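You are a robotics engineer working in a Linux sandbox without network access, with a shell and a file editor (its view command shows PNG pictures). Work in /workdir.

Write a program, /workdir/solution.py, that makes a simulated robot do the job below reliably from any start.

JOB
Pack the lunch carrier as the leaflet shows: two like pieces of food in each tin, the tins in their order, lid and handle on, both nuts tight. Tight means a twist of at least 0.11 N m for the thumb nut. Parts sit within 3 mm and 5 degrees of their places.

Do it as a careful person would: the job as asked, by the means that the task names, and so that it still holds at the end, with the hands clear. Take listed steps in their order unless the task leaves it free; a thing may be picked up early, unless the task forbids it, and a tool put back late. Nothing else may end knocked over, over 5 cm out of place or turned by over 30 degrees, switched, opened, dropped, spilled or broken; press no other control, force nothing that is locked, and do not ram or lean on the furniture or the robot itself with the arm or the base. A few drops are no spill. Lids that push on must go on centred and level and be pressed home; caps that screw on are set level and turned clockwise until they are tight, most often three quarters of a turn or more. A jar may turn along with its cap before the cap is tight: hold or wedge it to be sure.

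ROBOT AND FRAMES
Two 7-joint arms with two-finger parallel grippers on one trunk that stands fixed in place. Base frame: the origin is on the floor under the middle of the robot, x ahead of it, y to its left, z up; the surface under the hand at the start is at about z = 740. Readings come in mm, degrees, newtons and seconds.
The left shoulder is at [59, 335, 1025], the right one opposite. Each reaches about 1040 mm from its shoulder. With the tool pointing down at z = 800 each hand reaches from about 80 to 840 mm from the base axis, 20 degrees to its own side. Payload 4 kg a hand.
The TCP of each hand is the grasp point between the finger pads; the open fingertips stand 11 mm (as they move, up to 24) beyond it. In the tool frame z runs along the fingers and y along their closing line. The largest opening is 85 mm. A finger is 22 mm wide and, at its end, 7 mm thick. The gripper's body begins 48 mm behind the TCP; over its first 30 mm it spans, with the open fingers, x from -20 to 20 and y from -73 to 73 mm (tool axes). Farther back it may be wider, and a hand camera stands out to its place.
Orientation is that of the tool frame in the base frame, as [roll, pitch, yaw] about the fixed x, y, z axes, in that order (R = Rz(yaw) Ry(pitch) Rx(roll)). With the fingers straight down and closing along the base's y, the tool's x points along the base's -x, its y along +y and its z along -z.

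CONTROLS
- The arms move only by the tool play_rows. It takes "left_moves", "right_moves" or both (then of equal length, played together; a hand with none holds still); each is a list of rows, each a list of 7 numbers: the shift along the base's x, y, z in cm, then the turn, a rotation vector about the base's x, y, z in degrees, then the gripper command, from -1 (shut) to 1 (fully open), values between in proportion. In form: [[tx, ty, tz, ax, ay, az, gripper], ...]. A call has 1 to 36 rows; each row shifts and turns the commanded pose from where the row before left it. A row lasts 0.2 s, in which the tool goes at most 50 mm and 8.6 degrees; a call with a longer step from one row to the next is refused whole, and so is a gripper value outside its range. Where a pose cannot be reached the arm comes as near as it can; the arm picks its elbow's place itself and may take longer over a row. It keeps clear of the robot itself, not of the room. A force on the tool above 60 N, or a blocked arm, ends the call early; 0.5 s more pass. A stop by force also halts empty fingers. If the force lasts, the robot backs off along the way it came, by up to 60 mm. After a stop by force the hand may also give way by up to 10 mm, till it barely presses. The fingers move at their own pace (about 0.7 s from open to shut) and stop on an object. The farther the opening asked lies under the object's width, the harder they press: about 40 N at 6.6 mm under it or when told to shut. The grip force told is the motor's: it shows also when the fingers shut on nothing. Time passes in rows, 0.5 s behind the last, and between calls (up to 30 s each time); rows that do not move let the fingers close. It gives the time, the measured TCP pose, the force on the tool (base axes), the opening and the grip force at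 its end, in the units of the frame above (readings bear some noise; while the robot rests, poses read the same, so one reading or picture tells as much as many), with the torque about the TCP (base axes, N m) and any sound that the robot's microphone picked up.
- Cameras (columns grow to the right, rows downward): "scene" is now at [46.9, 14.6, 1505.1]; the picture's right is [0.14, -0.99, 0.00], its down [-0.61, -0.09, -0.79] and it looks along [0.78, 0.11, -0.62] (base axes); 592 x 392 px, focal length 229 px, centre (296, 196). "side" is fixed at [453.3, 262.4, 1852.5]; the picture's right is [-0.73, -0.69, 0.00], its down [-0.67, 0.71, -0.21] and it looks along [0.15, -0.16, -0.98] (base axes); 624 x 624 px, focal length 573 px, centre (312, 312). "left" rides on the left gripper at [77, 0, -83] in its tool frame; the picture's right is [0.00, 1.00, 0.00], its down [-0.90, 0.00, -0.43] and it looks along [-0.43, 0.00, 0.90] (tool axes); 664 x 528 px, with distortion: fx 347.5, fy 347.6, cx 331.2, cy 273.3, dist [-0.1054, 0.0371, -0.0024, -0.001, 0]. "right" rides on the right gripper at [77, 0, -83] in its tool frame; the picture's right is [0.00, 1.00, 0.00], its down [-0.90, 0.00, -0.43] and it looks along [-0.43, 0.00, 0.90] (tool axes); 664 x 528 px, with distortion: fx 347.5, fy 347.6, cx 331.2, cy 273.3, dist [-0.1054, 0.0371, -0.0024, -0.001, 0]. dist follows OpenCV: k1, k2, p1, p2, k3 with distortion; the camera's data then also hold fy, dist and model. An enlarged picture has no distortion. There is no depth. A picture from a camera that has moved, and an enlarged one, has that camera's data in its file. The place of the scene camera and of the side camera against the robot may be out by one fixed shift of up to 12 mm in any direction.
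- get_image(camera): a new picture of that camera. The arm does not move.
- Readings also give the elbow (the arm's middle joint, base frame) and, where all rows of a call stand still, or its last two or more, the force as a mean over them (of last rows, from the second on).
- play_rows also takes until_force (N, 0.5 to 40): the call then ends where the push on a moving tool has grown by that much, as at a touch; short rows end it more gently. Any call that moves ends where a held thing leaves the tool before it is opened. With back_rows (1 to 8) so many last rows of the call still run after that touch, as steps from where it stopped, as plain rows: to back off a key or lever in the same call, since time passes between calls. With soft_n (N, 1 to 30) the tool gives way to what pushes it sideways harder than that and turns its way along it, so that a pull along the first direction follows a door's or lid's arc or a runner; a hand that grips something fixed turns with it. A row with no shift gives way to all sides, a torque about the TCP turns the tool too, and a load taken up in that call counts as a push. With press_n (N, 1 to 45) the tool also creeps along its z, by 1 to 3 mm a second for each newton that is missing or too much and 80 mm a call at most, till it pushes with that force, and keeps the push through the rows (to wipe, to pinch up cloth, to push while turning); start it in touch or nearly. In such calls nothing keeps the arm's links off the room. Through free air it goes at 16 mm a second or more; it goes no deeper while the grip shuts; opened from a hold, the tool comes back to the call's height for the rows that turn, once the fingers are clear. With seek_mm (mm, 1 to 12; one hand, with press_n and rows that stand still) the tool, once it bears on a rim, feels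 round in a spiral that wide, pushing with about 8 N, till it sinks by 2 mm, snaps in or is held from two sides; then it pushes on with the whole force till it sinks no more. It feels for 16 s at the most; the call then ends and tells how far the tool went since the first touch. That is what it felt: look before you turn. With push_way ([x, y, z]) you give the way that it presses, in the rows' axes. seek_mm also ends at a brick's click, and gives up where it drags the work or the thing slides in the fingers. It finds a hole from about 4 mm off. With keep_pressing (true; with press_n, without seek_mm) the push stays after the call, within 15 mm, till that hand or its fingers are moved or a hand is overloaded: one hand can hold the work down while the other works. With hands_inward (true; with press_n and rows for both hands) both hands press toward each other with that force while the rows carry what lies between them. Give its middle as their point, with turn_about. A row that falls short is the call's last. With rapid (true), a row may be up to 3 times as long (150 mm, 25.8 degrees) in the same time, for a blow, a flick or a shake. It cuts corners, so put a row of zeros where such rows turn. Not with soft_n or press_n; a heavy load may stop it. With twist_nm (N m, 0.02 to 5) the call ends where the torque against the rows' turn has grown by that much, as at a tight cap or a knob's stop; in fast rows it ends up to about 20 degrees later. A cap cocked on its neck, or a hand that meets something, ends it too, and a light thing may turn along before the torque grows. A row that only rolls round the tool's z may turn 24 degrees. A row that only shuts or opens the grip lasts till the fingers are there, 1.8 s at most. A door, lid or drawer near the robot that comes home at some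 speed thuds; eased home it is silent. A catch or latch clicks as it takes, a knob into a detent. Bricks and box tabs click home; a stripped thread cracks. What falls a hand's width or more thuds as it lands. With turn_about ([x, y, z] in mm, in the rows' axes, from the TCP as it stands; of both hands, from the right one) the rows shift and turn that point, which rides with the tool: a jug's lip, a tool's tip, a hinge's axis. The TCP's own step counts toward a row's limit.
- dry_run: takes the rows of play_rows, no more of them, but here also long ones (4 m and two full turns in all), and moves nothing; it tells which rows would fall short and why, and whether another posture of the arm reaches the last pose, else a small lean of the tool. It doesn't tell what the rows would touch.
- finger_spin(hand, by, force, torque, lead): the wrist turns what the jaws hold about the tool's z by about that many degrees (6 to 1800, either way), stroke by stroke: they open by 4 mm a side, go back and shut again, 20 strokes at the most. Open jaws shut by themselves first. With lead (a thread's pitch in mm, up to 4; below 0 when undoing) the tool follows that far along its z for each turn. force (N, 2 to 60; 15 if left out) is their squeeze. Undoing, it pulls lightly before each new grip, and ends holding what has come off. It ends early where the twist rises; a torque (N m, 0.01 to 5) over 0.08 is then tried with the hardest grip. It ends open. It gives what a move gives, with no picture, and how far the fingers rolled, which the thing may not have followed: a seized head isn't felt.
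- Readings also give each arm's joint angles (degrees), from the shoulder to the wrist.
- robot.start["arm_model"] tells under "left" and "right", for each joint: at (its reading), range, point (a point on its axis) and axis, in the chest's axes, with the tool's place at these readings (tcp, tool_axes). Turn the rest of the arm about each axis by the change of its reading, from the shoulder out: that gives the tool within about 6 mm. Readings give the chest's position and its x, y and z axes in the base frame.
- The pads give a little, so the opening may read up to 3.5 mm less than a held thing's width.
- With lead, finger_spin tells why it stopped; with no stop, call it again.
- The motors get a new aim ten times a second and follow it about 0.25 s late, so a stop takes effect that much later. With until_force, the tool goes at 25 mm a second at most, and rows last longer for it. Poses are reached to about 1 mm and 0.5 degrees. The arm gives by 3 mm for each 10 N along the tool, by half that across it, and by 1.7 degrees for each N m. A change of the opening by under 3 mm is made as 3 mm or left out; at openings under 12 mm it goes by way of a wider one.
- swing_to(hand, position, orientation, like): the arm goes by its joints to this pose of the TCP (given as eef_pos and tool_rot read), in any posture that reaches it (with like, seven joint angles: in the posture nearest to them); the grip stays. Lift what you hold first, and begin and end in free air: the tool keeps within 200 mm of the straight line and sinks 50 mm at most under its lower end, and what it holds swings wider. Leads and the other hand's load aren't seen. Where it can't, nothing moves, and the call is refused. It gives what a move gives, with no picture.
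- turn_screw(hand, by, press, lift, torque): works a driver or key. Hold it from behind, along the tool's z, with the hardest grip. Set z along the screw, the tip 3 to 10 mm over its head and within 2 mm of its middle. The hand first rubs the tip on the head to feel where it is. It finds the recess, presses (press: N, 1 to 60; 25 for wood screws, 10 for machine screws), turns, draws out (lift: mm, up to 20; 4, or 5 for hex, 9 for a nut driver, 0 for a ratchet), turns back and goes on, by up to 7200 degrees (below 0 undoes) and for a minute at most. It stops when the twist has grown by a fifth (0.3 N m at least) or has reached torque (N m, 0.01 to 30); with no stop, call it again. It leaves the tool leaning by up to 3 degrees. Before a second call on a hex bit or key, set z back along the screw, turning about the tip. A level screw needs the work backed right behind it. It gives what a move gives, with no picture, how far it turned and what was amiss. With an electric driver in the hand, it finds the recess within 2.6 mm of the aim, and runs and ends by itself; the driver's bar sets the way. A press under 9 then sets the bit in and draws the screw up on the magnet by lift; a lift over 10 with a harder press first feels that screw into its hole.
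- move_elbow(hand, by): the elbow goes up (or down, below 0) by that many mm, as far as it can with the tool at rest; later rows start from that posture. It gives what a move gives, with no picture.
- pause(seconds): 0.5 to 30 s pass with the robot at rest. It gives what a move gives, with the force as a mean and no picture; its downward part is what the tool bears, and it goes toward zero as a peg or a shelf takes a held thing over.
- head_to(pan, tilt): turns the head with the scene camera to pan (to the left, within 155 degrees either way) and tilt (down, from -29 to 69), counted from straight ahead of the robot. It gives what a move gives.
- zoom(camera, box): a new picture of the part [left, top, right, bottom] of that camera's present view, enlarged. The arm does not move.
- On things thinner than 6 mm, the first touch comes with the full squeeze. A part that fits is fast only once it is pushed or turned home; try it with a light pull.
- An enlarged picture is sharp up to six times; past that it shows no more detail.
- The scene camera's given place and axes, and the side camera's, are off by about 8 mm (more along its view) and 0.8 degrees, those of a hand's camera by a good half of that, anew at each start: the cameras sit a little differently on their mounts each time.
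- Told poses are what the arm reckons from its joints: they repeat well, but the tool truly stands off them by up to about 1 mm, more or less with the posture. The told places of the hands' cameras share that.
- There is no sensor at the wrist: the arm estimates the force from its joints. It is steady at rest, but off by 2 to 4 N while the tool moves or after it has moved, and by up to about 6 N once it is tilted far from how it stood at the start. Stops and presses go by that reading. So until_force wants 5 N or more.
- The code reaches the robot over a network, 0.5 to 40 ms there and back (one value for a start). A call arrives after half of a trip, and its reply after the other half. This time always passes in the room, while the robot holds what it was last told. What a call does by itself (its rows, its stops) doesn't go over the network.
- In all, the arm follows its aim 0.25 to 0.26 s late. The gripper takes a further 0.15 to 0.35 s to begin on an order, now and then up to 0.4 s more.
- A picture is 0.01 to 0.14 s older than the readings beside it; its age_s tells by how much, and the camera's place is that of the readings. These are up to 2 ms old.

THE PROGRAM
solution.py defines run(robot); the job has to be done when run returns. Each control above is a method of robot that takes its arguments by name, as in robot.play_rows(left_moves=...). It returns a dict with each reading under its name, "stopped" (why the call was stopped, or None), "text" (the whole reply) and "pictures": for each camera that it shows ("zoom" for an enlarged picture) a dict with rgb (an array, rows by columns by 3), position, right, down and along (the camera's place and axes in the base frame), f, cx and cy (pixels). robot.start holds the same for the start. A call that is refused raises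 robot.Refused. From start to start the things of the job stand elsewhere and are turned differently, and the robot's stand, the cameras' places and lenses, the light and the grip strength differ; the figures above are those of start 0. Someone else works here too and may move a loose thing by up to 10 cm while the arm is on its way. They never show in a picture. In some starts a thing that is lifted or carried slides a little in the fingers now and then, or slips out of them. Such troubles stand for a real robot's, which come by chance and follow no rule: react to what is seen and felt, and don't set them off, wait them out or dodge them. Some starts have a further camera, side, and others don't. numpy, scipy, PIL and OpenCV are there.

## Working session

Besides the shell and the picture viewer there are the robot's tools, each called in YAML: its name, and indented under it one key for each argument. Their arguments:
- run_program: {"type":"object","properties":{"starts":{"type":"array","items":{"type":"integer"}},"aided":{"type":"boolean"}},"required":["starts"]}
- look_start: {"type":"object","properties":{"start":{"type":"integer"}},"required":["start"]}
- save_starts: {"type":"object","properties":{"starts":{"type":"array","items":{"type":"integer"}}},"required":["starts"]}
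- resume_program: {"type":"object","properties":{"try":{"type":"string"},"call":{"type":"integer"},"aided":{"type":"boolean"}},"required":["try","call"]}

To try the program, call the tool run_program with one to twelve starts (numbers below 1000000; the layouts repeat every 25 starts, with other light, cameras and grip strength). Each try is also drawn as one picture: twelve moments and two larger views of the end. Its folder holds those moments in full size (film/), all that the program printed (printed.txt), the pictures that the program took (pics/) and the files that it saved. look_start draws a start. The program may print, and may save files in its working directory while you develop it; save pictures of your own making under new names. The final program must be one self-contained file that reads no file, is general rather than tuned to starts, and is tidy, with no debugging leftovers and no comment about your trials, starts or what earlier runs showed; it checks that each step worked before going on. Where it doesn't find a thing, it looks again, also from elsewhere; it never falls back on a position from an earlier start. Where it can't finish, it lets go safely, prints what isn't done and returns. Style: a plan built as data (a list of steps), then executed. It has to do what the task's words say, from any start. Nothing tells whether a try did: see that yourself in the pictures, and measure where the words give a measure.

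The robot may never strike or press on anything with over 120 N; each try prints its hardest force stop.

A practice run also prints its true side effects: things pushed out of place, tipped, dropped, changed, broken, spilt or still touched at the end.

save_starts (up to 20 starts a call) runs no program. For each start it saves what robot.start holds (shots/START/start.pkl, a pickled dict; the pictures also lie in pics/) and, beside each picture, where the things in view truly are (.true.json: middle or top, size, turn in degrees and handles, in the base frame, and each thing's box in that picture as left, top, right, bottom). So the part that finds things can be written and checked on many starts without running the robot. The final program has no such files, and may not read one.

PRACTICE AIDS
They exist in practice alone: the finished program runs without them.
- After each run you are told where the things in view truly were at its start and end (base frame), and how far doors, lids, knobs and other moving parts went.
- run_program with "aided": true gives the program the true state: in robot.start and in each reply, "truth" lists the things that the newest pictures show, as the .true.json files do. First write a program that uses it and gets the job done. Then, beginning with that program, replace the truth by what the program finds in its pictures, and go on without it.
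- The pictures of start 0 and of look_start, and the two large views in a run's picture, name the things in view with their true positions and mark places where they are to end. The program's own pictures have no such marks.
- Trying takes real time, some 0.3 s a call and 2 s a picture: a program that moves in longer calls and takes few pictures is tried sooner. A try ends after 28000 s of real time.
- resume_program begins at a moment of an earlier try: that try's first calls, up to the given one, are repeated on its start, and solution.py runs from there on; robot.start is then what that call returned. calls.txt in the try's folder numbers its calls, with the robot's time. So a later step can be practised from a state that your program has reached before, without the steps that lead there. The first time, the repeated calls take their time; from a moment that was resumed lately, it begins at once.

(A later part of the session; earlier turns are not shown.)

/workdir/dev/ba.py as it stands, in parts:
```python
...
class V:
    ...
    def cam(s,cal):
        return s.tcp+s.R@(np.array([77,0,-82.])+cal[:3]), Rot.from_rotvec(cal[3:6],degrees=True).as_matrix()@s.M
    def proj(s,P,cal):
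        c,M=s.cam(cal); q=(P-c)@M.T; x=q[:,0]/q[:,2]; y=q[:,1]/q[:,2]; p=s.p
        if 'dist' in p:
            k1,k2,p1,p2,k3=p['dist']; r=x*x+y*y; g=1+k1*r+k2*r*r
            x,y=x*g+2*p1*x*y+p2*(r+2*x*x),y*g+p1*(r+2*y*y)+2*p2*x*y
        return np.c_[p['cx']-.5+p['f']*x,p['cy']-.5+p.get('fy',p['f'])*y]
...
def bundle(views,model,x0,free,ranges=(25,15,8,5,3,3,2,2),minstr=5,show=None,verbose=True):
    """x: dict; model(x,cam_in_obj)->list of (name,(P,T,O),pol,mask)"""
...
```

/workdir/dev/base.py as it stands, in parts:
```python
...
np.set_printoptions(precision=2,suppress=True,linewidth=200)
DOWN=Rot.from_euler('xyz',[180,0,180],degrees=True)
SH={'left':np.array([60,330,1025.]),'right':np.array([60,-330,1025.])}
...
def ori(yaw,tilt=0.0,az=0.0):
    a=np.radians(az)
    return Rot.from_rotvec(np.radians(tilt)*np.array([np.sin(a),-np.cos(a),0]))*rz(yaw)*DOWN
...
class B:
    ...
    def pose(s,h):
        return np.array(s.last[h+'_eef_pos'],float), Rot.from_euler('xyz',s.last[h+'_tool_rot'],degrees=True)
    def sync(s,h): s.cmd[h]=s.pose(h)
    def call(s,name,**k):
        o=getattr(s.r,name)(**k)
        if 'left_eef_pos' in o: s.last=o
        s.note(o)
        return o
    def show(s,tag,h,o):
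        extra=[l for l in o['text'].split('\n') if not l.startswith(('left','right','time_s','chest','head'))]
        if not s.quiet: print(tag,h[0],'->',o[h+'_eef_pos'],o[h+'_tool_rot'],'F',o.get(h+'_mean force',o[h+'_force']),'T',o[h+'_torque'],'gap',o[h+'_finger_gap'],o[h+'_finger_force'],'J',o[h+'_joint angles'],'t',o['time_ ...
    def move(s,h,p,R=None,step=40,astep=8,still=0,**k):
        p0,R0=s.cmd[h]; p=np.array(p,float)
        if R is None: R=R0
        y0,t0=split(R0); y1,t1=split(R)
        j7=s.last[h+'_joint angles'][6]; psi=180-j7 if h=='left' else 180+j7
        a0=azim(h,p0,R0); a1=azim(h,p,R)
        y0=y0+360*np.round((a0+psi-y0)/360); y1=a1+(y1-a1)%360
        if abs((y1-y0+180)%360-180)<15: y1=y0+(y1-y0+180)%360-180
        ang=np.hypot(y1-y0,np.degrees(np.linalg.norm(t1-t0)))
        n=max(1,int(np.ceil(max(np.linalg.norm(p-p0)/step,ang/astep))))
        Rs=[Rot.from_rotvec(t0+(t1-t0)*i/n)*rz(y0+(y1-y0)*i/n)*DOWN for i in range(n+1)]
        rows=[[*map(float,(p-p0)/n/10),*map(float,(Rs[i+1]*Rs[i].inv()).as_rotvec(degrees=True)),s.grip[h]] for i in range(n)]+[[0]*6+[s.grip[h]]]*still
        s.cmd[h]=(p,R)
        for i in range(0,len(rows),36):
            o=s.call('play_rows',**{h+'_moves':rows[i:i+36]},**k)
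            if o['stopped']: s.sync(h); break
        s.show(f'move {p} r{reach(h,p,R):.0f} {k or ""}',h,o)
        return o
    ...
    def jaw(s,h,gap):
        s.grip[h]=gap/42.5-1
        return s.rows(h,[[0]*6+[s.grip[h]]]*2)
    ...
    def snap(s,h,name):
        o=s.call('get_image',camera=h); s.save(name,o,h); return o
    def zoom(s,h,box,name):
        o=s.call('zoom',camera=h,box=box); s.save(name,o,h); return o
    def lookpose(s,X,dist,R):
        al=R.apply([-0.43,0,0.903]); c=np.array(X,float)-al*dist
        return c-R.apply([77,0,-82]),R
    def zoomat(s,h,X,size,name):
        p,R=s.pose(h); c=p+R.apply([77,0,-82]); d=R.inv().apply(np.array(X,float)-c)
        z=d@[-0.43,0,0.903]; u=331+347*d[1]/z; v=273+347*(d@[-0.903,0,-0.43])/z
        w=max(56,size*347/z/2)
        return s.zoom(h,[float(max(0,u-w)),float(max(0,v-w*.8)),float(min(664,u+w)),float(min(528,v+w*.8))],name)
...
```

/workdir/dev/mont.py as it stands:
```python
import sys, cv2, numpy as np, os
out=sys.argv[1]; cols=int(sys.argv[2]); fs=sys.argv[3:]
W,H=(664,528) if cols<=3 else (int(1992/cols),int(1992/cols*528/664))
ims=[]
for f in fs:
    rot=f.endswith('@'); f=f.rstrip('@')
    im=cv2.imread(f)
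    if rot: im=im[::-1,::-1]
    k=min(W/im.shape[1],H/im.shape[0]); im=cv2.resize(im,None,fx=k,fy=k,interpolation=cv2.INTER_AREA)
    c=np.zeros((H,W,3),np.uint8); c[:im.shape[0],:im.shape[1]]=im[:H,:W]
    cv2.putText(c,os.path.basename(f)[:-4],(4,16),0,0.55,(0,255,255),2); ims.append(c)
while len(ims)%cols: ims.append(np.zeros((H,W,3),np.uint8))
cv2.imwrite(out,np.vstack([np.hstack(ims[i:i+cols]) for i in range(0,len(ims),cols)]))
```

```bash
cd /workdir/dev; export OMP_NUM_THREADS=1 OPENBLAS_NUM_THREADS=1; python3 - <<'E'
from fit_tin import *
import ba
for st in (4,0,6):
    vs=[V(f'../runs/007_start{st}/tin{i}.pkl') for i in range(9)]
    x=json.load(open(f'cal_{st}_left_tcp.json')); x.update(ro=60,ri=57.1,zi=38,ex=75,ez=32,dz=33,zb=0.5,zf=4,rx=0,ry=0)
    cal=np.array([x['c%d'%i] for i in range(6)])
    print(st)
    for v in vs:
        y=bundle([v],tin,x,['x','y','z','yaw','rx','ry'],ranges=(10,5,3,2),verbose=0,minstr=3)
        Rr=Rot.from_euler('xyz',v.reading['left_tool_rot'],degrees=True)
        print(np.array([y[k] for k in('x','y','z','yaw','rx','ry')]),'camtold-tcp',v.p['position']-v.tcp-v.R@[77,0,-82],'rot',(Rr.inv()*Rot.from_matrix(v.R)).as_rotvec(degrees=True),v.p['f'],v.p['age_s'])
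E
```

```text
4
[530.73 392.33 738.02  92.4    0.35   0.58] camtold-tcp [-0.8   0.16 -0.48] rot [-0.08  0.11  0.08] 664.6 0.045
[531.14 392.59 737.67  92.39   0.18  -0.37] camtold-tcp [-0.75  0.22 -0.39] rot [ 0.04  0.09 -0.01] 662.1 0.025
[531.43 391.83 737.72  92.35  -0.31  -0.43] camtold-tcp [-0.22 -0.01 -0.72] rot [0.11 0.01 0.03] 663.0 0.022
[531.72 391.44 738.39  92.36  -0.67   0.87] camtold-tcp [-0.52 -0.05 -0.25] rot [-0.1  -0.04  0.04] 663.8 0.031
[532.91 392.21 738.57  92.35  -1.1    0.25] camtold-tcp [-0.58 -0.44 -0.36] rot [ 0.04 -0.03  0.02] 664.2 0.048
[531.   393.98 738.27  92.33   0.31   0.52] camtold-tcp [-1.01 -0.   -0.36] rot [-0.09  0.07 -0.02] 598.5 0.018
[531.13 392.   738.7   92.28   0.29   0.75] camtold-tcp [-1.09 -0.48 -0.6 ] rot [-0.07  0.04  0.  ] 984.8 0.023
[530.58 392.93 737.55  92.49  -0.08  -0.4 ] camtold-tcp [-0.87 -0.41 -0.42] rot [ 0.07  0.02 -0.02] 725.1 0.036
[532.86 392.16 738.78  92.56  -0.75   0.45] camtold-tcp [-0.84  0.2  -0.41] rot [-0.01 -0.08  0.04] 730.2 0.023
0
[586.51 306.04 740.12 -74.84  -0.1    0.02] camtold-tcp [-0.76 -0.64 -0.62] rot [ 0.1  -0.03 -0.06] 660.3 0.101
[586.56 305.99 739.93 -74.85  -0.08   0.19] camtold-tcp [-0.8  -0.37 -0.66] rot [-0.07 -0.13 -0.09] 659.5 0.107
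[586.67 305.88 740.   -74.9   -0.05   0.09] camtold-tcp [-0.78 -0.22 -0.72] rot [-0.14 -0.01 -0.01] 661.4 0.082
[586.65 305.85 740.13 -74.91   0.01  -0.05] camtold-tcp [-0.64 -0.52 -0.63] rot [ 0.08  0.1  -0.  ] 662.7 0.089
[586.68 305.72 739.97 -74.89  -0.05  -0.01] camtold-tcp [-0.78 -0.33 -1.02] rot [0.04 0.17 0.01] 661.6 0.097
[586.73 305.73 740.1  -74.85  -0.09  -0.  ] camtold-tcp [-1.37 -0.31 -1.01] rot [ 0.06 -0.05 -0.04] 597.3 0.11
[586.6  305.82 740.11 -74.87  -0.13  -0.02] camtold-tcp [-1.69 -0.23 -0.9 ] rot [ 0.04 -0.06  0.02] 981.5 0.084
[586.49 305.71 739.94 -74.9   -0.08   0.15] camtold-tcp [-1.03 -0.48 -0.6 ] rot [-0.16 -0.03 -0.02] 723.5 0.096
[586.8  305.59 739.73 -74.88  -0.03  -0.02] camtold-tcp [-0.87 -0.03 -1.01] rot [ 0.02  0.14 -0.05] 728.2 0.104
6
[621.24 417.13 740.21 -76.51  -0.04  -0.14] camtold-tcp [ 0.61  0.27 -0.6 ] rot [-0.04  0.08  0.01] 662.7 0.025
[620.92 416.99 740.01 -76.55  -0.09   0.07] camtold-tcp [ 0.8  0.3 -0.5] rot [-0.04  0.03  0.03] 663.1 0.03
[620.95 417.03 739.96 -76.57   0.01   0.03] camtold-tcp [ 0.67  0.44 -0.18] rot [-0.    0.04 -0.02] 660.7 0.041
[621.03 417.04 740.06 -76.57   0.11  -0.17] camtold-tcp [ 0.89  0.13 -0.3 ] rot [-0.04  0.02 -0.06] 663.4 0.046
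[621.   417.14 740.21 -76.55   0.06  -0.12] camtold-tcp [ 0.95  0.31 -0.26] rot [-0.   -0.03 -0.05] 662.7 0.034
[620.95 417.35 740.3  -76.55   0.    -0.1 ] camtold-tcp [ 0.18 -0.03 -0.76] rot [-0.03  0.06 -0.08] 600.1 0.046
[621.03 417.12 740.26 -76.55  -0.02  -0.19] camtold-tcp [ 0.15  0.18 -0.45] rot [-0.04  0.05 -0.02] 981.5 0.046
[620.86 417.06 740.   -76.51  -0.02   0.04] camtold-tcp [ 0.71  0.28 -0.54] rot [ 0.05  0.01 -0.04] 724.3 0.026
[621.17 417.21 740.16 -76.55   0.08  -0.15] camtold-tcp [ 0.71  0.39 -0.2 ] rot [0.   0.02 0.  ] 729.8 0.029
```

```bash
cd /workdir/dev; export OMP_NUM_THREADS=1 OPENBLAS_NUM_THREADS=1; python3 - <<'E'
s=open('ba.py').read()
s=s.replace("        if 'dist' in p:\n","        if len(cal)>6: r=x*x+y*y; g=1+cal[9]/100*r; x=x*g*(1+cal[6]/100)+cal[7]/347; y=y*g*(1+cal[6]/100+cal[10]/100)+cal[8]/347\n        if 'dist' in p:\n")
s=s.replace("for i in range(6)])\n    def world","for i in range(11)])\n    def world")
open('ba.py','w').write(s)
E
python3 - <<'E'
from fit_tin import *
for st in (4,0,6):
    vs=[V(f'../runs/007_start{st}/tin{i}.pkl') for i in range(9)]
    x=json.load(open(f'cal_{st}_left_tcp.json')); x.update(ro=60,ri=57.1,zi=38,ex=75,ez=32,dz=33,zb=0.5,zf=4,rx=0,ry=0)
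    print(st)
    for n in (7,9,11):
        y=bundle(vs,tin,x,['x','y','z','yaw']+['c%d'%i for i in range(n)],ranges=(10,8,5,3,2),verbose=1,minstr=3)
E
```

```text
4
x=531.24 y=392.20 z=738.22 yaw=92.15 c0=0.42 c1=-2.97 c2=5.21 c3=0.22 c4=-0.17 c5=0.09 c6=0.81 | med 0.62 n 1946
x=531.35 y=392.28 z=737.87 yaw=92.37 c0=0.28 c1=-3.91 c2=6.72 c3=1.23 c4=-1.90 c5=0.49 c6=0.39 c7=9.92 c8=5.88 | med 0.75 n 2026
x=531.45 y=392.32 z=738.16 yaw=92.44 c0=-0.51 c1=-4.16 c2=7.84 c3=0.75 c4=-3.05 c5=0.39 c6=-0.57 c7=16.83 c8=3.15 c9=-1.33 c10=0.62 | med 0.72 n 2051
0
x=586.65 y=305.82 z=740.00 yaw=-74.86 c0=-3.91 c1=-2.42 c2=0.49 c3=-0.13 c4=-0.22 c5=0.51 c6=0.06 | med 0.25 n 2668
x=586.65 y=305.82 z=740.00 yaw=-74.84 c0=-3.93 c1=-2.42 c2=0.54 c3=-0.22 c4=-0.30 c5=0.53 c6=0.04 c7=0.49 c8=-0.55 | med 0.25 n 2669
x=586.65 y=305.83 z=739.97 yaw=-74.88 c0=-3.60 c1=-2.41 c2=-0.07 c3=-0.21 c4=-0.30 c5=0.50 c6=0.12 c7=0.54 c8=-0.56 c9=2.41 c10=0.14 | med 0.23 n 2667
6
x=621.02 y=417.13 z=739.90 yaw=-76.57 c0=-5.90 c1=5.55 c2=0.49 c3=-0.22 c4=0.10 c5=-0.62 c6=0.07 | med 0.3 n 2661
x=621.02 y=417.13 z=739.91 yaw=-76.51 c0=-5.97 c1=5.54 c2=0.61 c3=-0.45 c4=-0.15 c5=-0.57 c6=-0.00 c7=1.54 c8=-1.49 | med 0.29 n 2659
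x=621.02 y=417.13 z=739.88 yaw=-76.53 c0=-5.76 c1=5.55 c2=0.23 c3=-0.44 c4=-0.11 c5=-0.59 c6=0.05 c7=1.32 c8=-1.45 c9=1.37 c10=0.10 | med 0.29 n 2666
```

```bash
cd /workdir/dev; export OMP_NUM_THREADS=1 OPENBLAS_NUM_THREADS=1; python3 - <<'E'
from fit_tin import *
st=4
vs=[V(f'../runs/007_start{st}/tin{i}.pkl') for i in range(9)]
x=json.load(open('cal_4_left_tcp.json')); x.update(ro=60,ri=57.1,zi=38,ex=75,ez=32,dz=33,zb=0.5,zf=4)
C=['c%d'%i for i in range(6)]
bundle(vs,tin,x,['x','y','z','yaw']+C,ranges=(2,),verbose=1,show='t',minstr=3)
for v in vs: print(v.reading['left_eef_pos'],v.reading['left_joint angles'])
x.update(x=530,y=391,z=740,c0=0,c1=-2,c2=5,c3=0,c4=0,c5=0)
x=bundle(vs,tin,x,['x','y','z','yaw']+C,ranges=(20,20,20,15,15,10,10,10,8,8,8,5,5),verbose=2,minstr=3)
E
python3 mont.py m1.png 3 t{0,1,2,3,4,5}.png
```

```text
x=531.17 y=392.21 z=738.39 yaw=92.31 c0=-0.34 c1=-2.86 c2=6.70 c3=0.23 c4=-0.16 c5=0.25 | med 0.63 n 1930
[548.2, 391.1, 877.4] [-6.7, 34.3, 1.2, 91.8, -1.3, 53.8, 8.5]
[532.4, 373.8, 876.8] [-18.6, 34.4, -20.1, 94.8, 13.8, 53.2, 73.4]
[517.4, 379.2, 877.3] [-28.8, 36.0, -34.9, 97.3, 24.4, 54.4, 119.5]
[532.7, 409.1, 877.2] [4.8, 33.9, 22.2, 95.2, -15.3, 53.8, -56.9]
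[517.3, 404.1, 877.3] [15.0, 34.6, 37.2, 98.7, -24.7, 54.9, -103.3]
[496.6, 390.9, 853.5] [-20.8, 23.8, -11.8, 128.8, -0.8, 3.2, 11.8]
[497.0, 391.2, 974.4] [-26.3, 8.8, -16.5, 118.0, -4.6, 28.9, 14.0]
[494.0, 330.4, 877.5] [-6.6, 29.0, -27.6, 111.7, 46.3, 48.0, 68.8]
[506.2, 459.4, 878.0] [-24.3, 33.5, 7.6, 98.0, -29.2, 56.3, -61.3]
x=531.45 y=392.27 z=737.91 yaw=92.16 c0=-0.13 c1=-3.38 c2=7.64 c3=0.29 c4=-0.22 c5=0.14 | med 1.14 n 2604
    {'bot': (0.16, 1.04, 31), 'div': (0.03, 0.96, 360), 'ear': (-0.01, 1.12, 396), 'floor': (0.09, 1.01, 338), 'hole': (0.14, 0.98, 198), 'rimif': (-0.3, 1.4, 571), 'rimin': (-0.15, 0.84, 183), 'rimo': (0.06, 1.22, 527)}
    per view [0.77 0.7  1.83 1.06 1.72 2.15 0.45 2.2  1.86]
```

View /workdir/dev/m1.png

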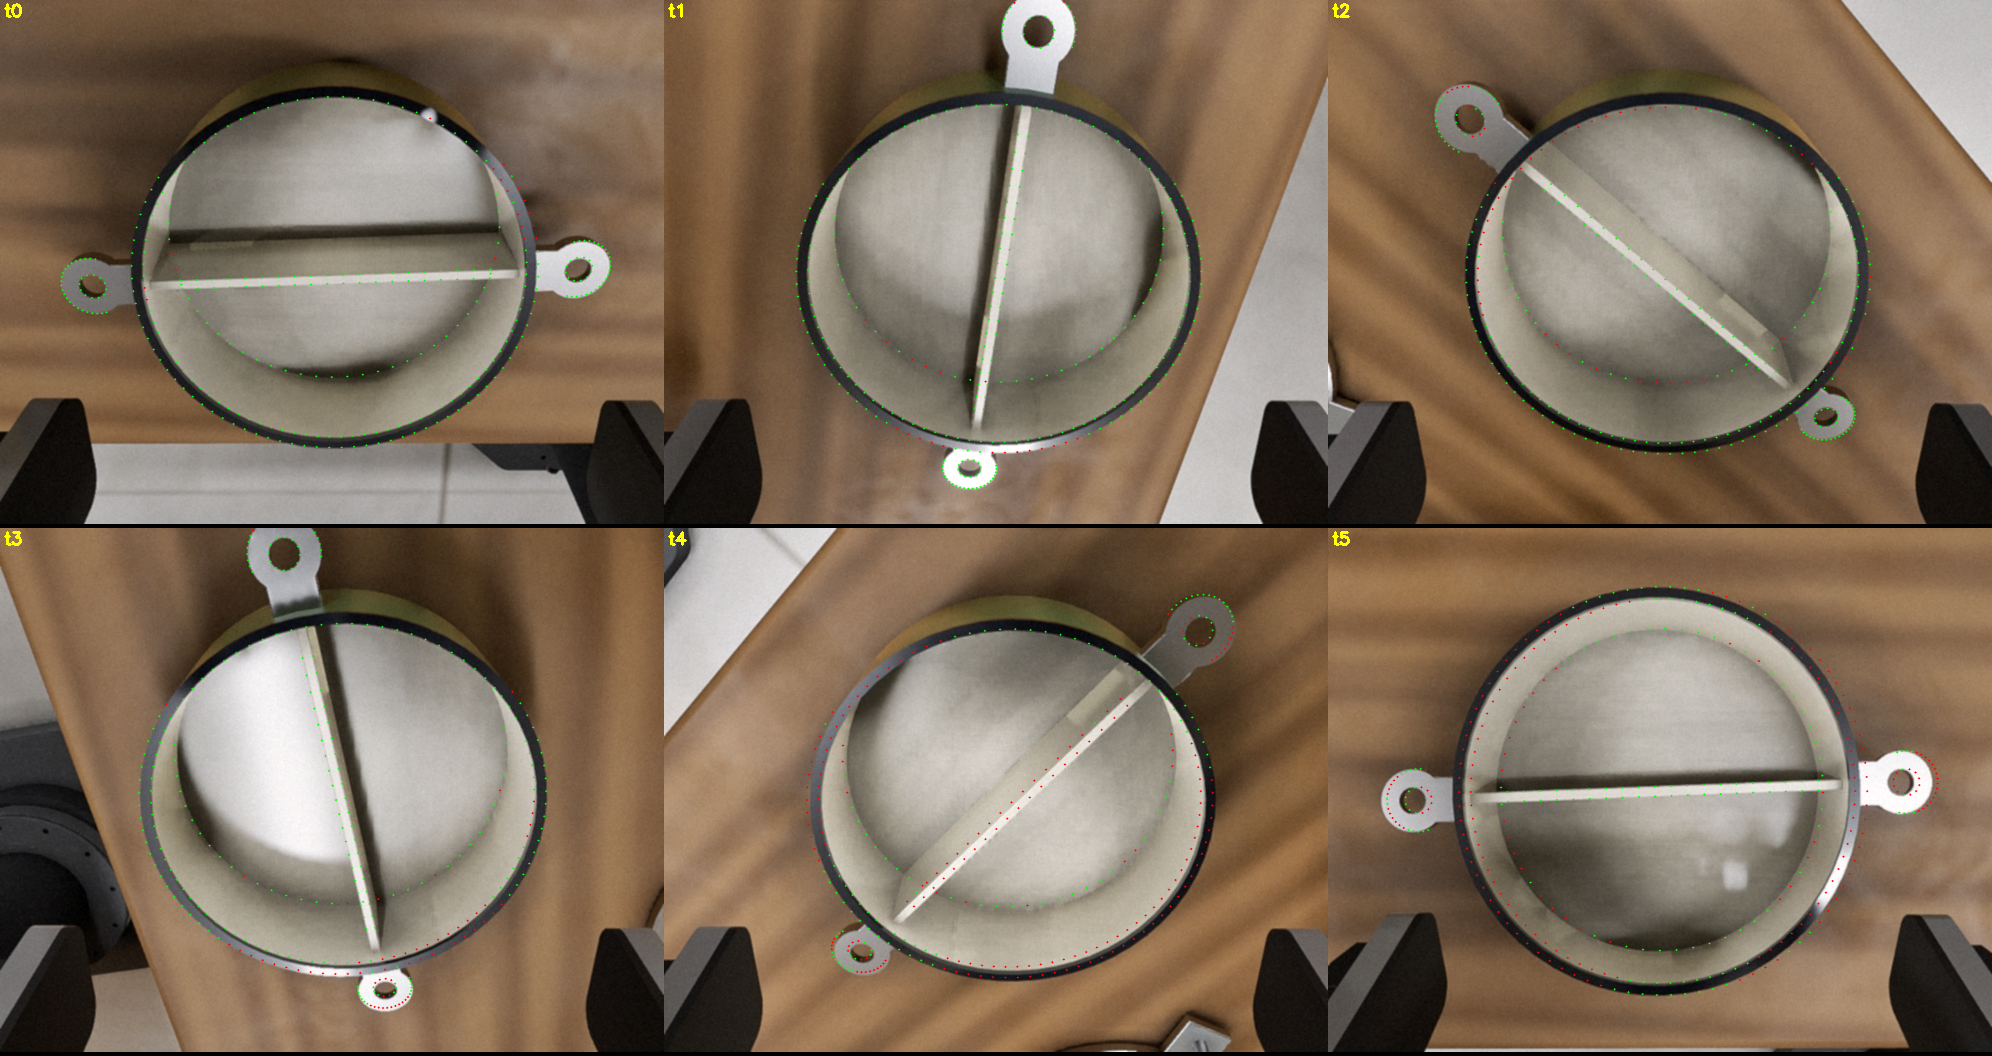

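```bash
cd /workdir/dev; export OMP_NUM_THREADS=1 OPENBLAS_NUM_THREADS=1; cat > jo.py <<'E'
from fit_tin import *
def fk(m,q):
    R=np.eye(3); t=np.zeros(3); ax=[]; pt=[]
    for a,p,q0,qi in zip(m['axis'],m['point'],m['at'],q):
        a=np.array(a)/np.linalg.norm(a); p=np.array(p); ax.append(R@a); pt.append(R@p+t)
        r=Rot.from_rotvec(a*(qi-q0),degrees=True).as_matrix(); t=R@(p-r@p)+t; R=R@r
    return R@np.array(m['tcp'])+t,np.array(ax),np.array(pt)
if __name__=='__main__':
  for st in (4,0,6):
    S=pickle.load(open(f'../shots/{st}/start.pkl','rb')); m=S['arm_model']['left']
    vs=[V(f'../runs/007_start{st}/tin{i}.pkl') for i in range(9)]
    x=json.load(open(f'cal_{st}_left_tcp.json')); x.update(ro=60,ri=57.1,zi=38,ex=75,ez=32,dz=33,zb=0.5,zf=4,rx=0,ry=0)
    cal=np.array([x['c%d'%i] for i in range(6)]); D=[]
    for v in vs:
        y=bundle([v],tin,x,['x','y','z','yaw','rx','ry'],ranges=(10,5,3,2),verbose=0,minstr=3)
        c,M=v.cam(cal); Ro=Rot.from_euler('xyz',[y['rx'],y['ry'],y['yaw']],degrees=True).as_matrix()
        p,ax,pt=fk(m,v.reading['left_joint angles'])
        D.append((M@(np.array([y['x'],y['y'],y['z']])+Ro@[0,0,36]-c),M@Ro,v,ax,np.cross(ax,p-pt)))
        print('   fk-told',p+S['chest position']-v.tcp) if v is vs[0] or v is vs[5] else 0
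    def res(z,w):
        out=[]
        for q,Rc,v,ax,J in D:
            dq=np.radians(z[10:17]); dR=Rot.from_rotvec(dq@ax).as_matrix()
            c,M=v.cam(z[4:10]); c=v.tcp+dq@J+dR@(c-v.tcp); M=M@dR.T
            out+=[*(c+M.T@q-z[:3]),*(1.5*Rot.from_matrix(M.T@Rc@Rot.from_euler('z',-z[3],degrees=True).as_matrix()).as_rotvec(degrees=True))]
        return np.r_[out,w*z[10:17]]
    for w in(100,0.3):
        s=least_squares(res,np.r_[x['x'],x['y'],776,x['yaw'],cal,np.zeros(7)],args=(w,))
        print(st,w,s.x,'rms',np.sqrt((s.fun[:-7].reshape(-1,6)**2).mean(0)))
E
python3 jo.py
```

```text
   fk-told [-0.11 -0.41  0.17]
   fk-told [-0.12 -0.25  0.12]
4 100 [531.38 392.58 774.42  91.93  -1.57  -0.73   5.87  -0.19   0.41  -0.01  -0.     0.    -0.     0.     0.     0.     0.  ] rms [0.59 0.63 0.45 0.26 0.43 0.11]
4 0.3 [529.68 391.69 776.04  91.79  -1.43  -1.02   3.68  -0.34   0.24   0.23   0.06   0.03  -0.16  -0.01   0.31   0.25   0.02] rms [0.15 0.14 0.11 0.13 0.07 0.04]
   fk-told [0.58 0.49 0.32]
   fk-told [-0.12  0.23 -0.22]
0 100 [586.67 305.8  776.14 -74.82  -4.13  -2.35   0.35  -0.18  -0.2    0.54   0.    -0.    -0.    -0.    -0.    -0.     0.  ] rms [0.09 0.12 0.13 0.07 0.11 0.04]
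0 0.3 [586.58 305.32 776.66 -74.88  -4.09  -2.33   0.36  -0.19  -0.2    0.53   0.02  -0.09  -0.03   0.05  -0.    -0.01   0.  ] rms [0.09 0.12 0.12 0.07 0.06 0.05]
   fk-told [0.05 0.18 0.01]
   fk-told [ 0.42  0.24 -0.09]
6 100 [621.01 417.17 775.96 -76.63  -6.04   5.98   0.48  -0.24   0.2   -0.67   0.     0.     0.     0.     0.     0.    -0.  ] rms [0.09 0.1  0.11 0.11 0.08 0.04]
6 0.3 [620.76 417.43 775.99 -76.59  -6.03   5.91   0.32  -0.26   0.17  -0.62  -0.01   0.01  -0.     0.     0.05   0.02  -0.  ] rms [0.08 0.06 0.08 0.08 0.06 0.03]
```

```bash
cd /workdir; python3 - <<'E'
s=open('dev/base.py').read()
s=s.replace("        p0,R0=s.cmd[h]; p=np.array(p,float)\n        if R is None: R=R0\n","        if R is None: R=s.cmd[h][1]\n        p0,R0=s.pose(h) if free else s.cmd[h]; p=np.array(p,float)\n")
s=s.replace("still=0,**k):\n","still=0,free=True,**k):\n")
s=s.replace("DOWN=Rot","import builtins\nLOG=open('log.txt','w')\ndef print(*a): builtins.print(*a,file=LOG,flush=True)\nDOWN=Rot",1)
open('dev/base.py','w').write(s)
E
cat dev/base.py > solution.py; cat >> solution.py <<'E'

def run(robot):
    b=B(robot)
    for h,y in(('left',330),('right',-200)):
        p=[520,y,1000]
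        o=b.call('swing_to',hand=h,position=p,orientation=[180,0,0],like=[0,25,0,85,0,70,0]); b.sync(h); b.show('swing',h,o)
        b.move(h,[640,y,980],ori(180,35,0))
        for g in (0,85):
            b.jaw(h,g)
            b.zoom(h,[60,200,604,528],f'fingz_{h}_{g}')
        b.snap(h,f'fing_{h}_85')
        if h=='left':
            G=np.array(b.T['green tin'][0]['centre'])
            for i,(yaw,t,az,d) in enumerate([(180,25,0,200),(180,0,0,220),(100,0,0,220),(45,0,0,220),(60,20,60,240),(180,25,0,320),(260,0,0,220),(315,0,0,220),(290,20,-70,240)]):
                b.move(h,*b.lookpose(G,d,ori(yaw,t,az)),still=2); b.zoomat(h,G,210,f'tin{i}')
            b.move(h,[450,450,1050],ori(180))
E
```

```text
(no output)
```

run_program:
  starts: [0,6,10,15,23]
  aided: true

```text
start 0: the program ran to its end; ended at 54 s after 33 calls; force stops 0; side effects: none; picture: runs/008_start0/film.png
truly, at the start (base frame, mm): carrier frame middle [735.0, 100.0, 813.0], turned -90.0 degrees; green tin middle [587.0, 306.0, 760.0], turned -75.0 degrees; stuffed vine leaf middle [575.0, -245.0, 755.0], turned -10.0 degrees; stuffed vine leaf middle [645.0, -95.0, 755.0], turned 30.0 degrees; red tin middle [618.0, 531.0, 760.0], turned 19.0 degrees; kibbeh dome middle [575.0, -95.0, 757.0], turned -90.0 degrees; kibbeh dome middle [645.0, -170.0, 757.0], turned 70.0 degrees; yellow tin middle [836.0, 301.0, 760.0], turned -78.0 degrees; semolina biscuit middle [575.0, -170.0, 755.0], turned -50.0 degrees; semolina biscuit middle [645.0, -245.0, 755.0], turned 110.0 degrees; carrier lid middle [827.0, -78.0, 754.0], turned 79.0 degrees; carrier handle middle [854.0, -225.0, 771.0], turned -28.0 degrees; thumb nut middle [706.0, 338.0, 748.0], turned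 -123.0 degrees; thumb nut middle [619.0, 68.0, 748.0], turned -17.0 degrees; blue platter middle [610.0, -170.0, 746.0], turned -90.0 degrees
truly, at the end (base frame, mm): carrier frame middle [735.0, 100.0, 813.0], turned -90.0 degrees; green tin middle [587.0, 306.0, 760.0], turned -75.0 degrees; stuffed vine leaf middle [575.0, -245.0, 755.0], turned -10.0 degrees; stuffed vine leaf middle [645.0, -95.0, 755.0], turned 30.0 degrees; red tin middle [618.0, 531.0, 760.0], turned 19.0 degrees; kibbeh dome middle [575.0, -95.0, 757.0], turned -90.0 degrees; kibbeh dome middle [645.0, -170.0, 757.0], turned 70.0 degrees; yellow tin middle [836.0, 301.0, 760.0], turned -78.0 degrees; semolina biscuit middle [575.0, -170.0, 755.0], turned -50.0 degrees; semolina biscuit middle [645.0, -245.0, 755.0], turned 110.0 degrees; carrier lid middle [827.0, -78.0, 754.0], turned 79.0 degrees; carrier handle middle [854.0, -225.0, 771.0], turned -28.0 degrees; thumb nut middle [706.0, 338.0, 748.0], turned -123.0 degrees; thumb nut middle [619.0, 68.0, 748.0], turned -17.0 degrees; blue platter middle [610.0, -170.0, 746.0], turned -90.0 degrees

start 6: the program ran to its end; ended at 54 s after 33 calls; force stops 0; side effects: none; picture: runs/008_start6/film.png
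truly, at the start (base frame, mm): carrier frame middle [717.0, 183.0, 813.0], turned 157.0 degrees; green tin middle [621.0, 417.0, 760.0], turned -77.0 degrees; stuffed vine leaf middle [575.0, -145.0, 755.0], turned -10.0 degrees; stuffed vine leaf middle [645.0, 5.0, 755.0], turned 30.0 degrees; red tin middle [686.0, 676.0, 760.0], turned -135.0 degrees; kibbeh dome middle [575.0, 5.0, 757.0], turned -90.0 degrees; kibbeh dome middle [645.0, -70.0, 757.0], turned 70.0 degrees; yellow tin middle [788.0, 417.0, 760.0], turned -83.0 degrees; semolina biscuit middle [575.0, -70.0, 755.0], turned -50.0 degrees; semolina biscuit middle [645.0, -145.0, 755.0], turned 110.0 degrees; carrier lid middle [816.0, -12.0, 754.0], turned -100.0 degrees; carrier handle middle [860.0, -161.0, 771.0], turned -144.0 degrees; thumb nut middle [536.0, 155.0, 748.0], turned -39.0 degrees; thumb nut middle [566.0, 99.0, 748.0], turned 45.0 degrees; blue platter middle [610.0, -70.0, 746.0], turned -90.0 degrees
truly, at the end (base frame, mm): carrier frame middle [717.0, 183.0, 813.0], turned 157.0 degrees; green tin middle [621.0, 417.0, 760.0], turned -77.0 degrees; stuffed vine leaf middle [575.0, -145.0, 755.0], turned -10.0 degrees; stuffed vine leaf middle [645.0, 5.0, 755.0], turned 30.0 degrees; red tin middle [686.0, 676.0, 760.0], turned -135.0 degrees; kibbeh dome middle [575.0, 5.0, 757.0], turned -90.0 degrees; kibbeh dome middle [645.0, -70.0, 757.0], turned 70.0 degrees; yellow tin middle [788.0, 417.0, 760.0], turned -83.0 degrees; semolina biscuit middle [575.0, -70.0, 755.0], turned -50.0 degrees; semolina biscuit middle [645.0, -145.0, 755.0], turned 110.0 degrees; carrier lid middle [816.0, -12.0, 754.0], turned -100.0 degrees; carrier handle middle [860.0, -161.0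, 771.0], turned -144.0 degrees; thumb nut middle [536.0, 155.0, 748.0], turned -39.0 degrees; thumb nut middle [566.0, 99.0, 748.0], turned 45.0 degrees; blue platter middle [610.0, -70.0, 746.0], turned -90.0 degrees

start 10: the program ran to its end; ended at 54 s after 33 calls; force stops 0; side effects: none; picture: runs/008_start10/film.png
truly, at the start (base frame, mm): carrier frame middle [752.0, 165.0, 813.0], turned -3.0 degrees; green tin middle [547.0, 361.0, 760.0], turned -84.0 degrees; stuffed vine leaf middle [506.0, -146.0, 755.0], turned -21.0 degrees; stuffed vine leaf middle [604.0, -12.0, 755.0], turned 19.0 degrees; red tin middle [753.0, 555.0, 760.0], turned 98.0 degrees; kibbeh dome middle [535.0, 1.0, 757.0], turned -101.0 degrees; kibbeh dome middle [589.0, -86.0, 757.0], turned 59.0 degrees; yellow tin middle [797.0, 347.0, 760.0], turned -87.0 degrees; semolina biscuit middle [521.0, -72.0, 755.0], turned -61.0 degrees; semolina biscuit middle [575.0, -159.0, 755.0], turned 99.0 degrees; carrier lid middle [749.0, -66.0, 754.0], turned -95.0 degrees; carrier handle middle [750.0, -301.0, 771.0], turned 79.0 degrees; thumb nut middle [467.0, 149.0, 748.0], turned 64.0 degrees; thumb nut middle [698.0, 300.0, 748.0], turned 3.0 degrees; blue platter middle [555.0, -79.0, 746.0], turned -101.0 degrees
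truly, at the end (base frame, mm): carrier frame middle [752.0, 165.0, 813.0], turned -3.0 degrees; green tin middle [547.0, 361.0, 760.0], turned -84.0 degrees; stuffed vine leaf middle [506.0, -146.0, 755.0], turned -21.0 degrees; stuffed vine leaf middle [604.0, -12.0, 755.0], turned 19.0 degrees; red tin middle [753.0, 555.0, 760.0], turned 98.0 degrees; kibbeh dome middle [535.0, 1.0, 757.0], turned -101.0 degrees; kibbeh dome middle [589.0, -86.0, 757.0], turned 59.0 degrees; yellow tin middle [797.0, 347.0, 760.0], turned -87.0 degrees; semolina biscuit middle [521.0, -72.0, 755.0], turned -61.0 degrees; semolina biscuit middle [575.0, -159.0, 755.0], turned 99.0 degrees; carrier lid middle [749.0, -66.0, 754.0], turned -95.0 degrees; carrier handle middle [750.0, -301.0, 771.0], turned 79.0 degrees; thumb nut middle [467.0, 149.0, 748.0], turned 64.0 degrees; thumb nut middle [698.0, 300.0, 748.0], turned 3.0 degrees; blue platter middle [555.0, -79.0, 746.0], turned -101.0 degrees

start 15: the program ran to its end; ended at 54 s after 33 calls; force stops 0; side effects: none; picture: runs/008_start15/film.png
truly, at the start (base frame, mm): carrier frame middle [685.0, 150.0, 813.0], turned -90.0 degrees; green tin middle [535.0, 357.0, 760.0], turned -88.0 degrees; stuffed vine leaf middle [514.0, -161.0, 755.0], turned -17.0 degrees; stuffed vine leaf middle [601.0, -20.0, 755.0], turned 23.0 degrees; red tin middle [628.0, 585.0, 760.0], turned 78.0 degrees; kibbeh dome middle [531.0, -12.0, 757.0], turned -97.0 degrees; kibbeh dome middle [592.0, -95.0, 757.0], turned 63.0 degrees; yellow tin middle [751.0, 378.0, 760.0], turned -102.0 degrees; semolina biscuit middle [523.0, -86.0, 755.0], turned -57.0 degrees; semolina biscuit middle [584.0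, -169.0, 755.0], turned 103.0 degrees; carrier lid middle [777.0, -71.0, 754.0], turned 94.0 degrees; carrier handle middle [731.0, -344.0, 771.0], turned 127.0 degrees; thumb nut middle [549.0, 161.0, 748.0], turned 15.0 degrees; thumb nut middle [814.0, 53.0, 748.0], turned 170.0 degrees; blue platter middle [557.0, -91.0, 746.0], turned -97.0 degrees
truly, at the end (base frame, mm): carrier frame middle [685.0, 150.0, 813.0], turned -90.0 degrees; green tin middle [535.0, 357.0, 760.0], turned -88.0 degrees; stuffed vine leaf middle [514.0, -161.0, 755.0], turned -17.0 degrees; stuffed vine leaf middle [601.0, -20.0, 755.0], turned 23.0 degrees; red tin middle [628.0, 585.0, 760.0], turned 78.0 degrees; kibbeh dome middle [531.0, -12.0, 757.0], turned -97.0 degrees; kibbeh dome middle [592.0, -95.0, 757.0], turned 63.0 degrees; yellow tin middle [751.0, 378.0, 760.0], turned -102.0 degrees; semolina biscuit middle [523.0, -86.0, 755.0], turned -57.0 degrees; semolina biscuit middle [584.0, -169.0, 755.0], turned 103.0 degrees; carrier lid middle [777.0, -71.0, 754.0], turned 94.0 degrees; carrier handle middle [731.0, -344.0, 771.0], turned 127.0 degrees; thumb nut middle [549.0, 161.0, 748.0], turned 15.0 degrees; thumb nut middle [814.0, 53.0, 748.0], turned 170.0 degrees; blue platter middle [557.0, -91.0, 746.0], turned -97.0 degrees

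start 23: the program ran to its end; ended at 53 s after 33 calls; force stops 0; side effects: none; picture: runs/008_start23/film.png
truly, at the start (base frame, mm): carrier frame middle [722.0, 94.0, 813.0], turned 176.0 degrees; green tin middle [558.0, 308.0, 760.0], turned -32.0 degrees; stuffed vine leaf middle [536.0, -292.0, 755.0], turned -8.0 degrees; stuffed vine leaf middle [601.0, -139.0, 755.0], turned 32.0 degrees; red tin middle [610.0, 551.0, 760.0], turned 5.0 degrees; kibbeh dome middle [531.0, -142.0, 757.0], turned -88.0 degrees; kibbeh dome middle [604.0, -214.0, 757.0], turned 72.0 degrees; yellow tin middle [790.0, 279.0, 760.0], turned 89.0 degrees; semolina biscuit middle [534.0, -217.0, 755.0], turned -48.0 degrees; semolina biscuit middle [606.0, -289.0, 755.0], turned 112.0 degrees; carrier lid middle [754.0, -102.0, 754.0], turned -99.0 degrees; carrier handle middle [834.0, -275.0, 771.0], turned -78.0 degrees; thumb nut middle [529.0, 87.0, 748.0], turned 61.0 degrees; thumb nut middle [868.0, -25.0, 748.0], turned -6.0 degrees; blue platter middle [569.0, -216.0, 746.0], turned -88.0 degrees
truly, at the end (base frame, mm): carrier frame middle [722.0, 94.0, 813.0], turned 176.0 degrees; green tin middle [558.0, 308.0, 760.0], turned -32.0 degrees; stuffed vine leaf middle [536.0, -292.0, 755.0], turned -8.0 degrees; stuffed vine leaf middle [601.0, -139.0, 755.0], turned 32.0 degrees; red tin middle [610.0, 551.0, 760.0], turned 5.0 degrees; kibbeh dome middle [531.0, -142.0, 757.0], turned -88.0 degrees; kibbeh dome middle [604.0, -214.0, 757.0], turned 72.0 degrees; yellow tin middle [790.0, 279.0, 760.0], turned 89.0 degrees; semolina biscuit middle [534.0, -217.0, 755.0], turned -48.0 degrees; semolina biscuit middle [606.0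, -289.0, 755.0], turned 112.0 degrees; carrier lid middle [754.0, -102.0, 754.0], turned -99.0 degrees; carrier handle middle [834.0, -275.0, 771.0], turned -78.0 degrees; thumb nut middle [529.0, 87.0, 748.0], turned 61.0 degrees; thumb nut middle [868.0, -25.0, 748.0], turned -6.0 degrees; blue platter middle [569.0, -216.0, 746.0], turned -88.0 degrees
```

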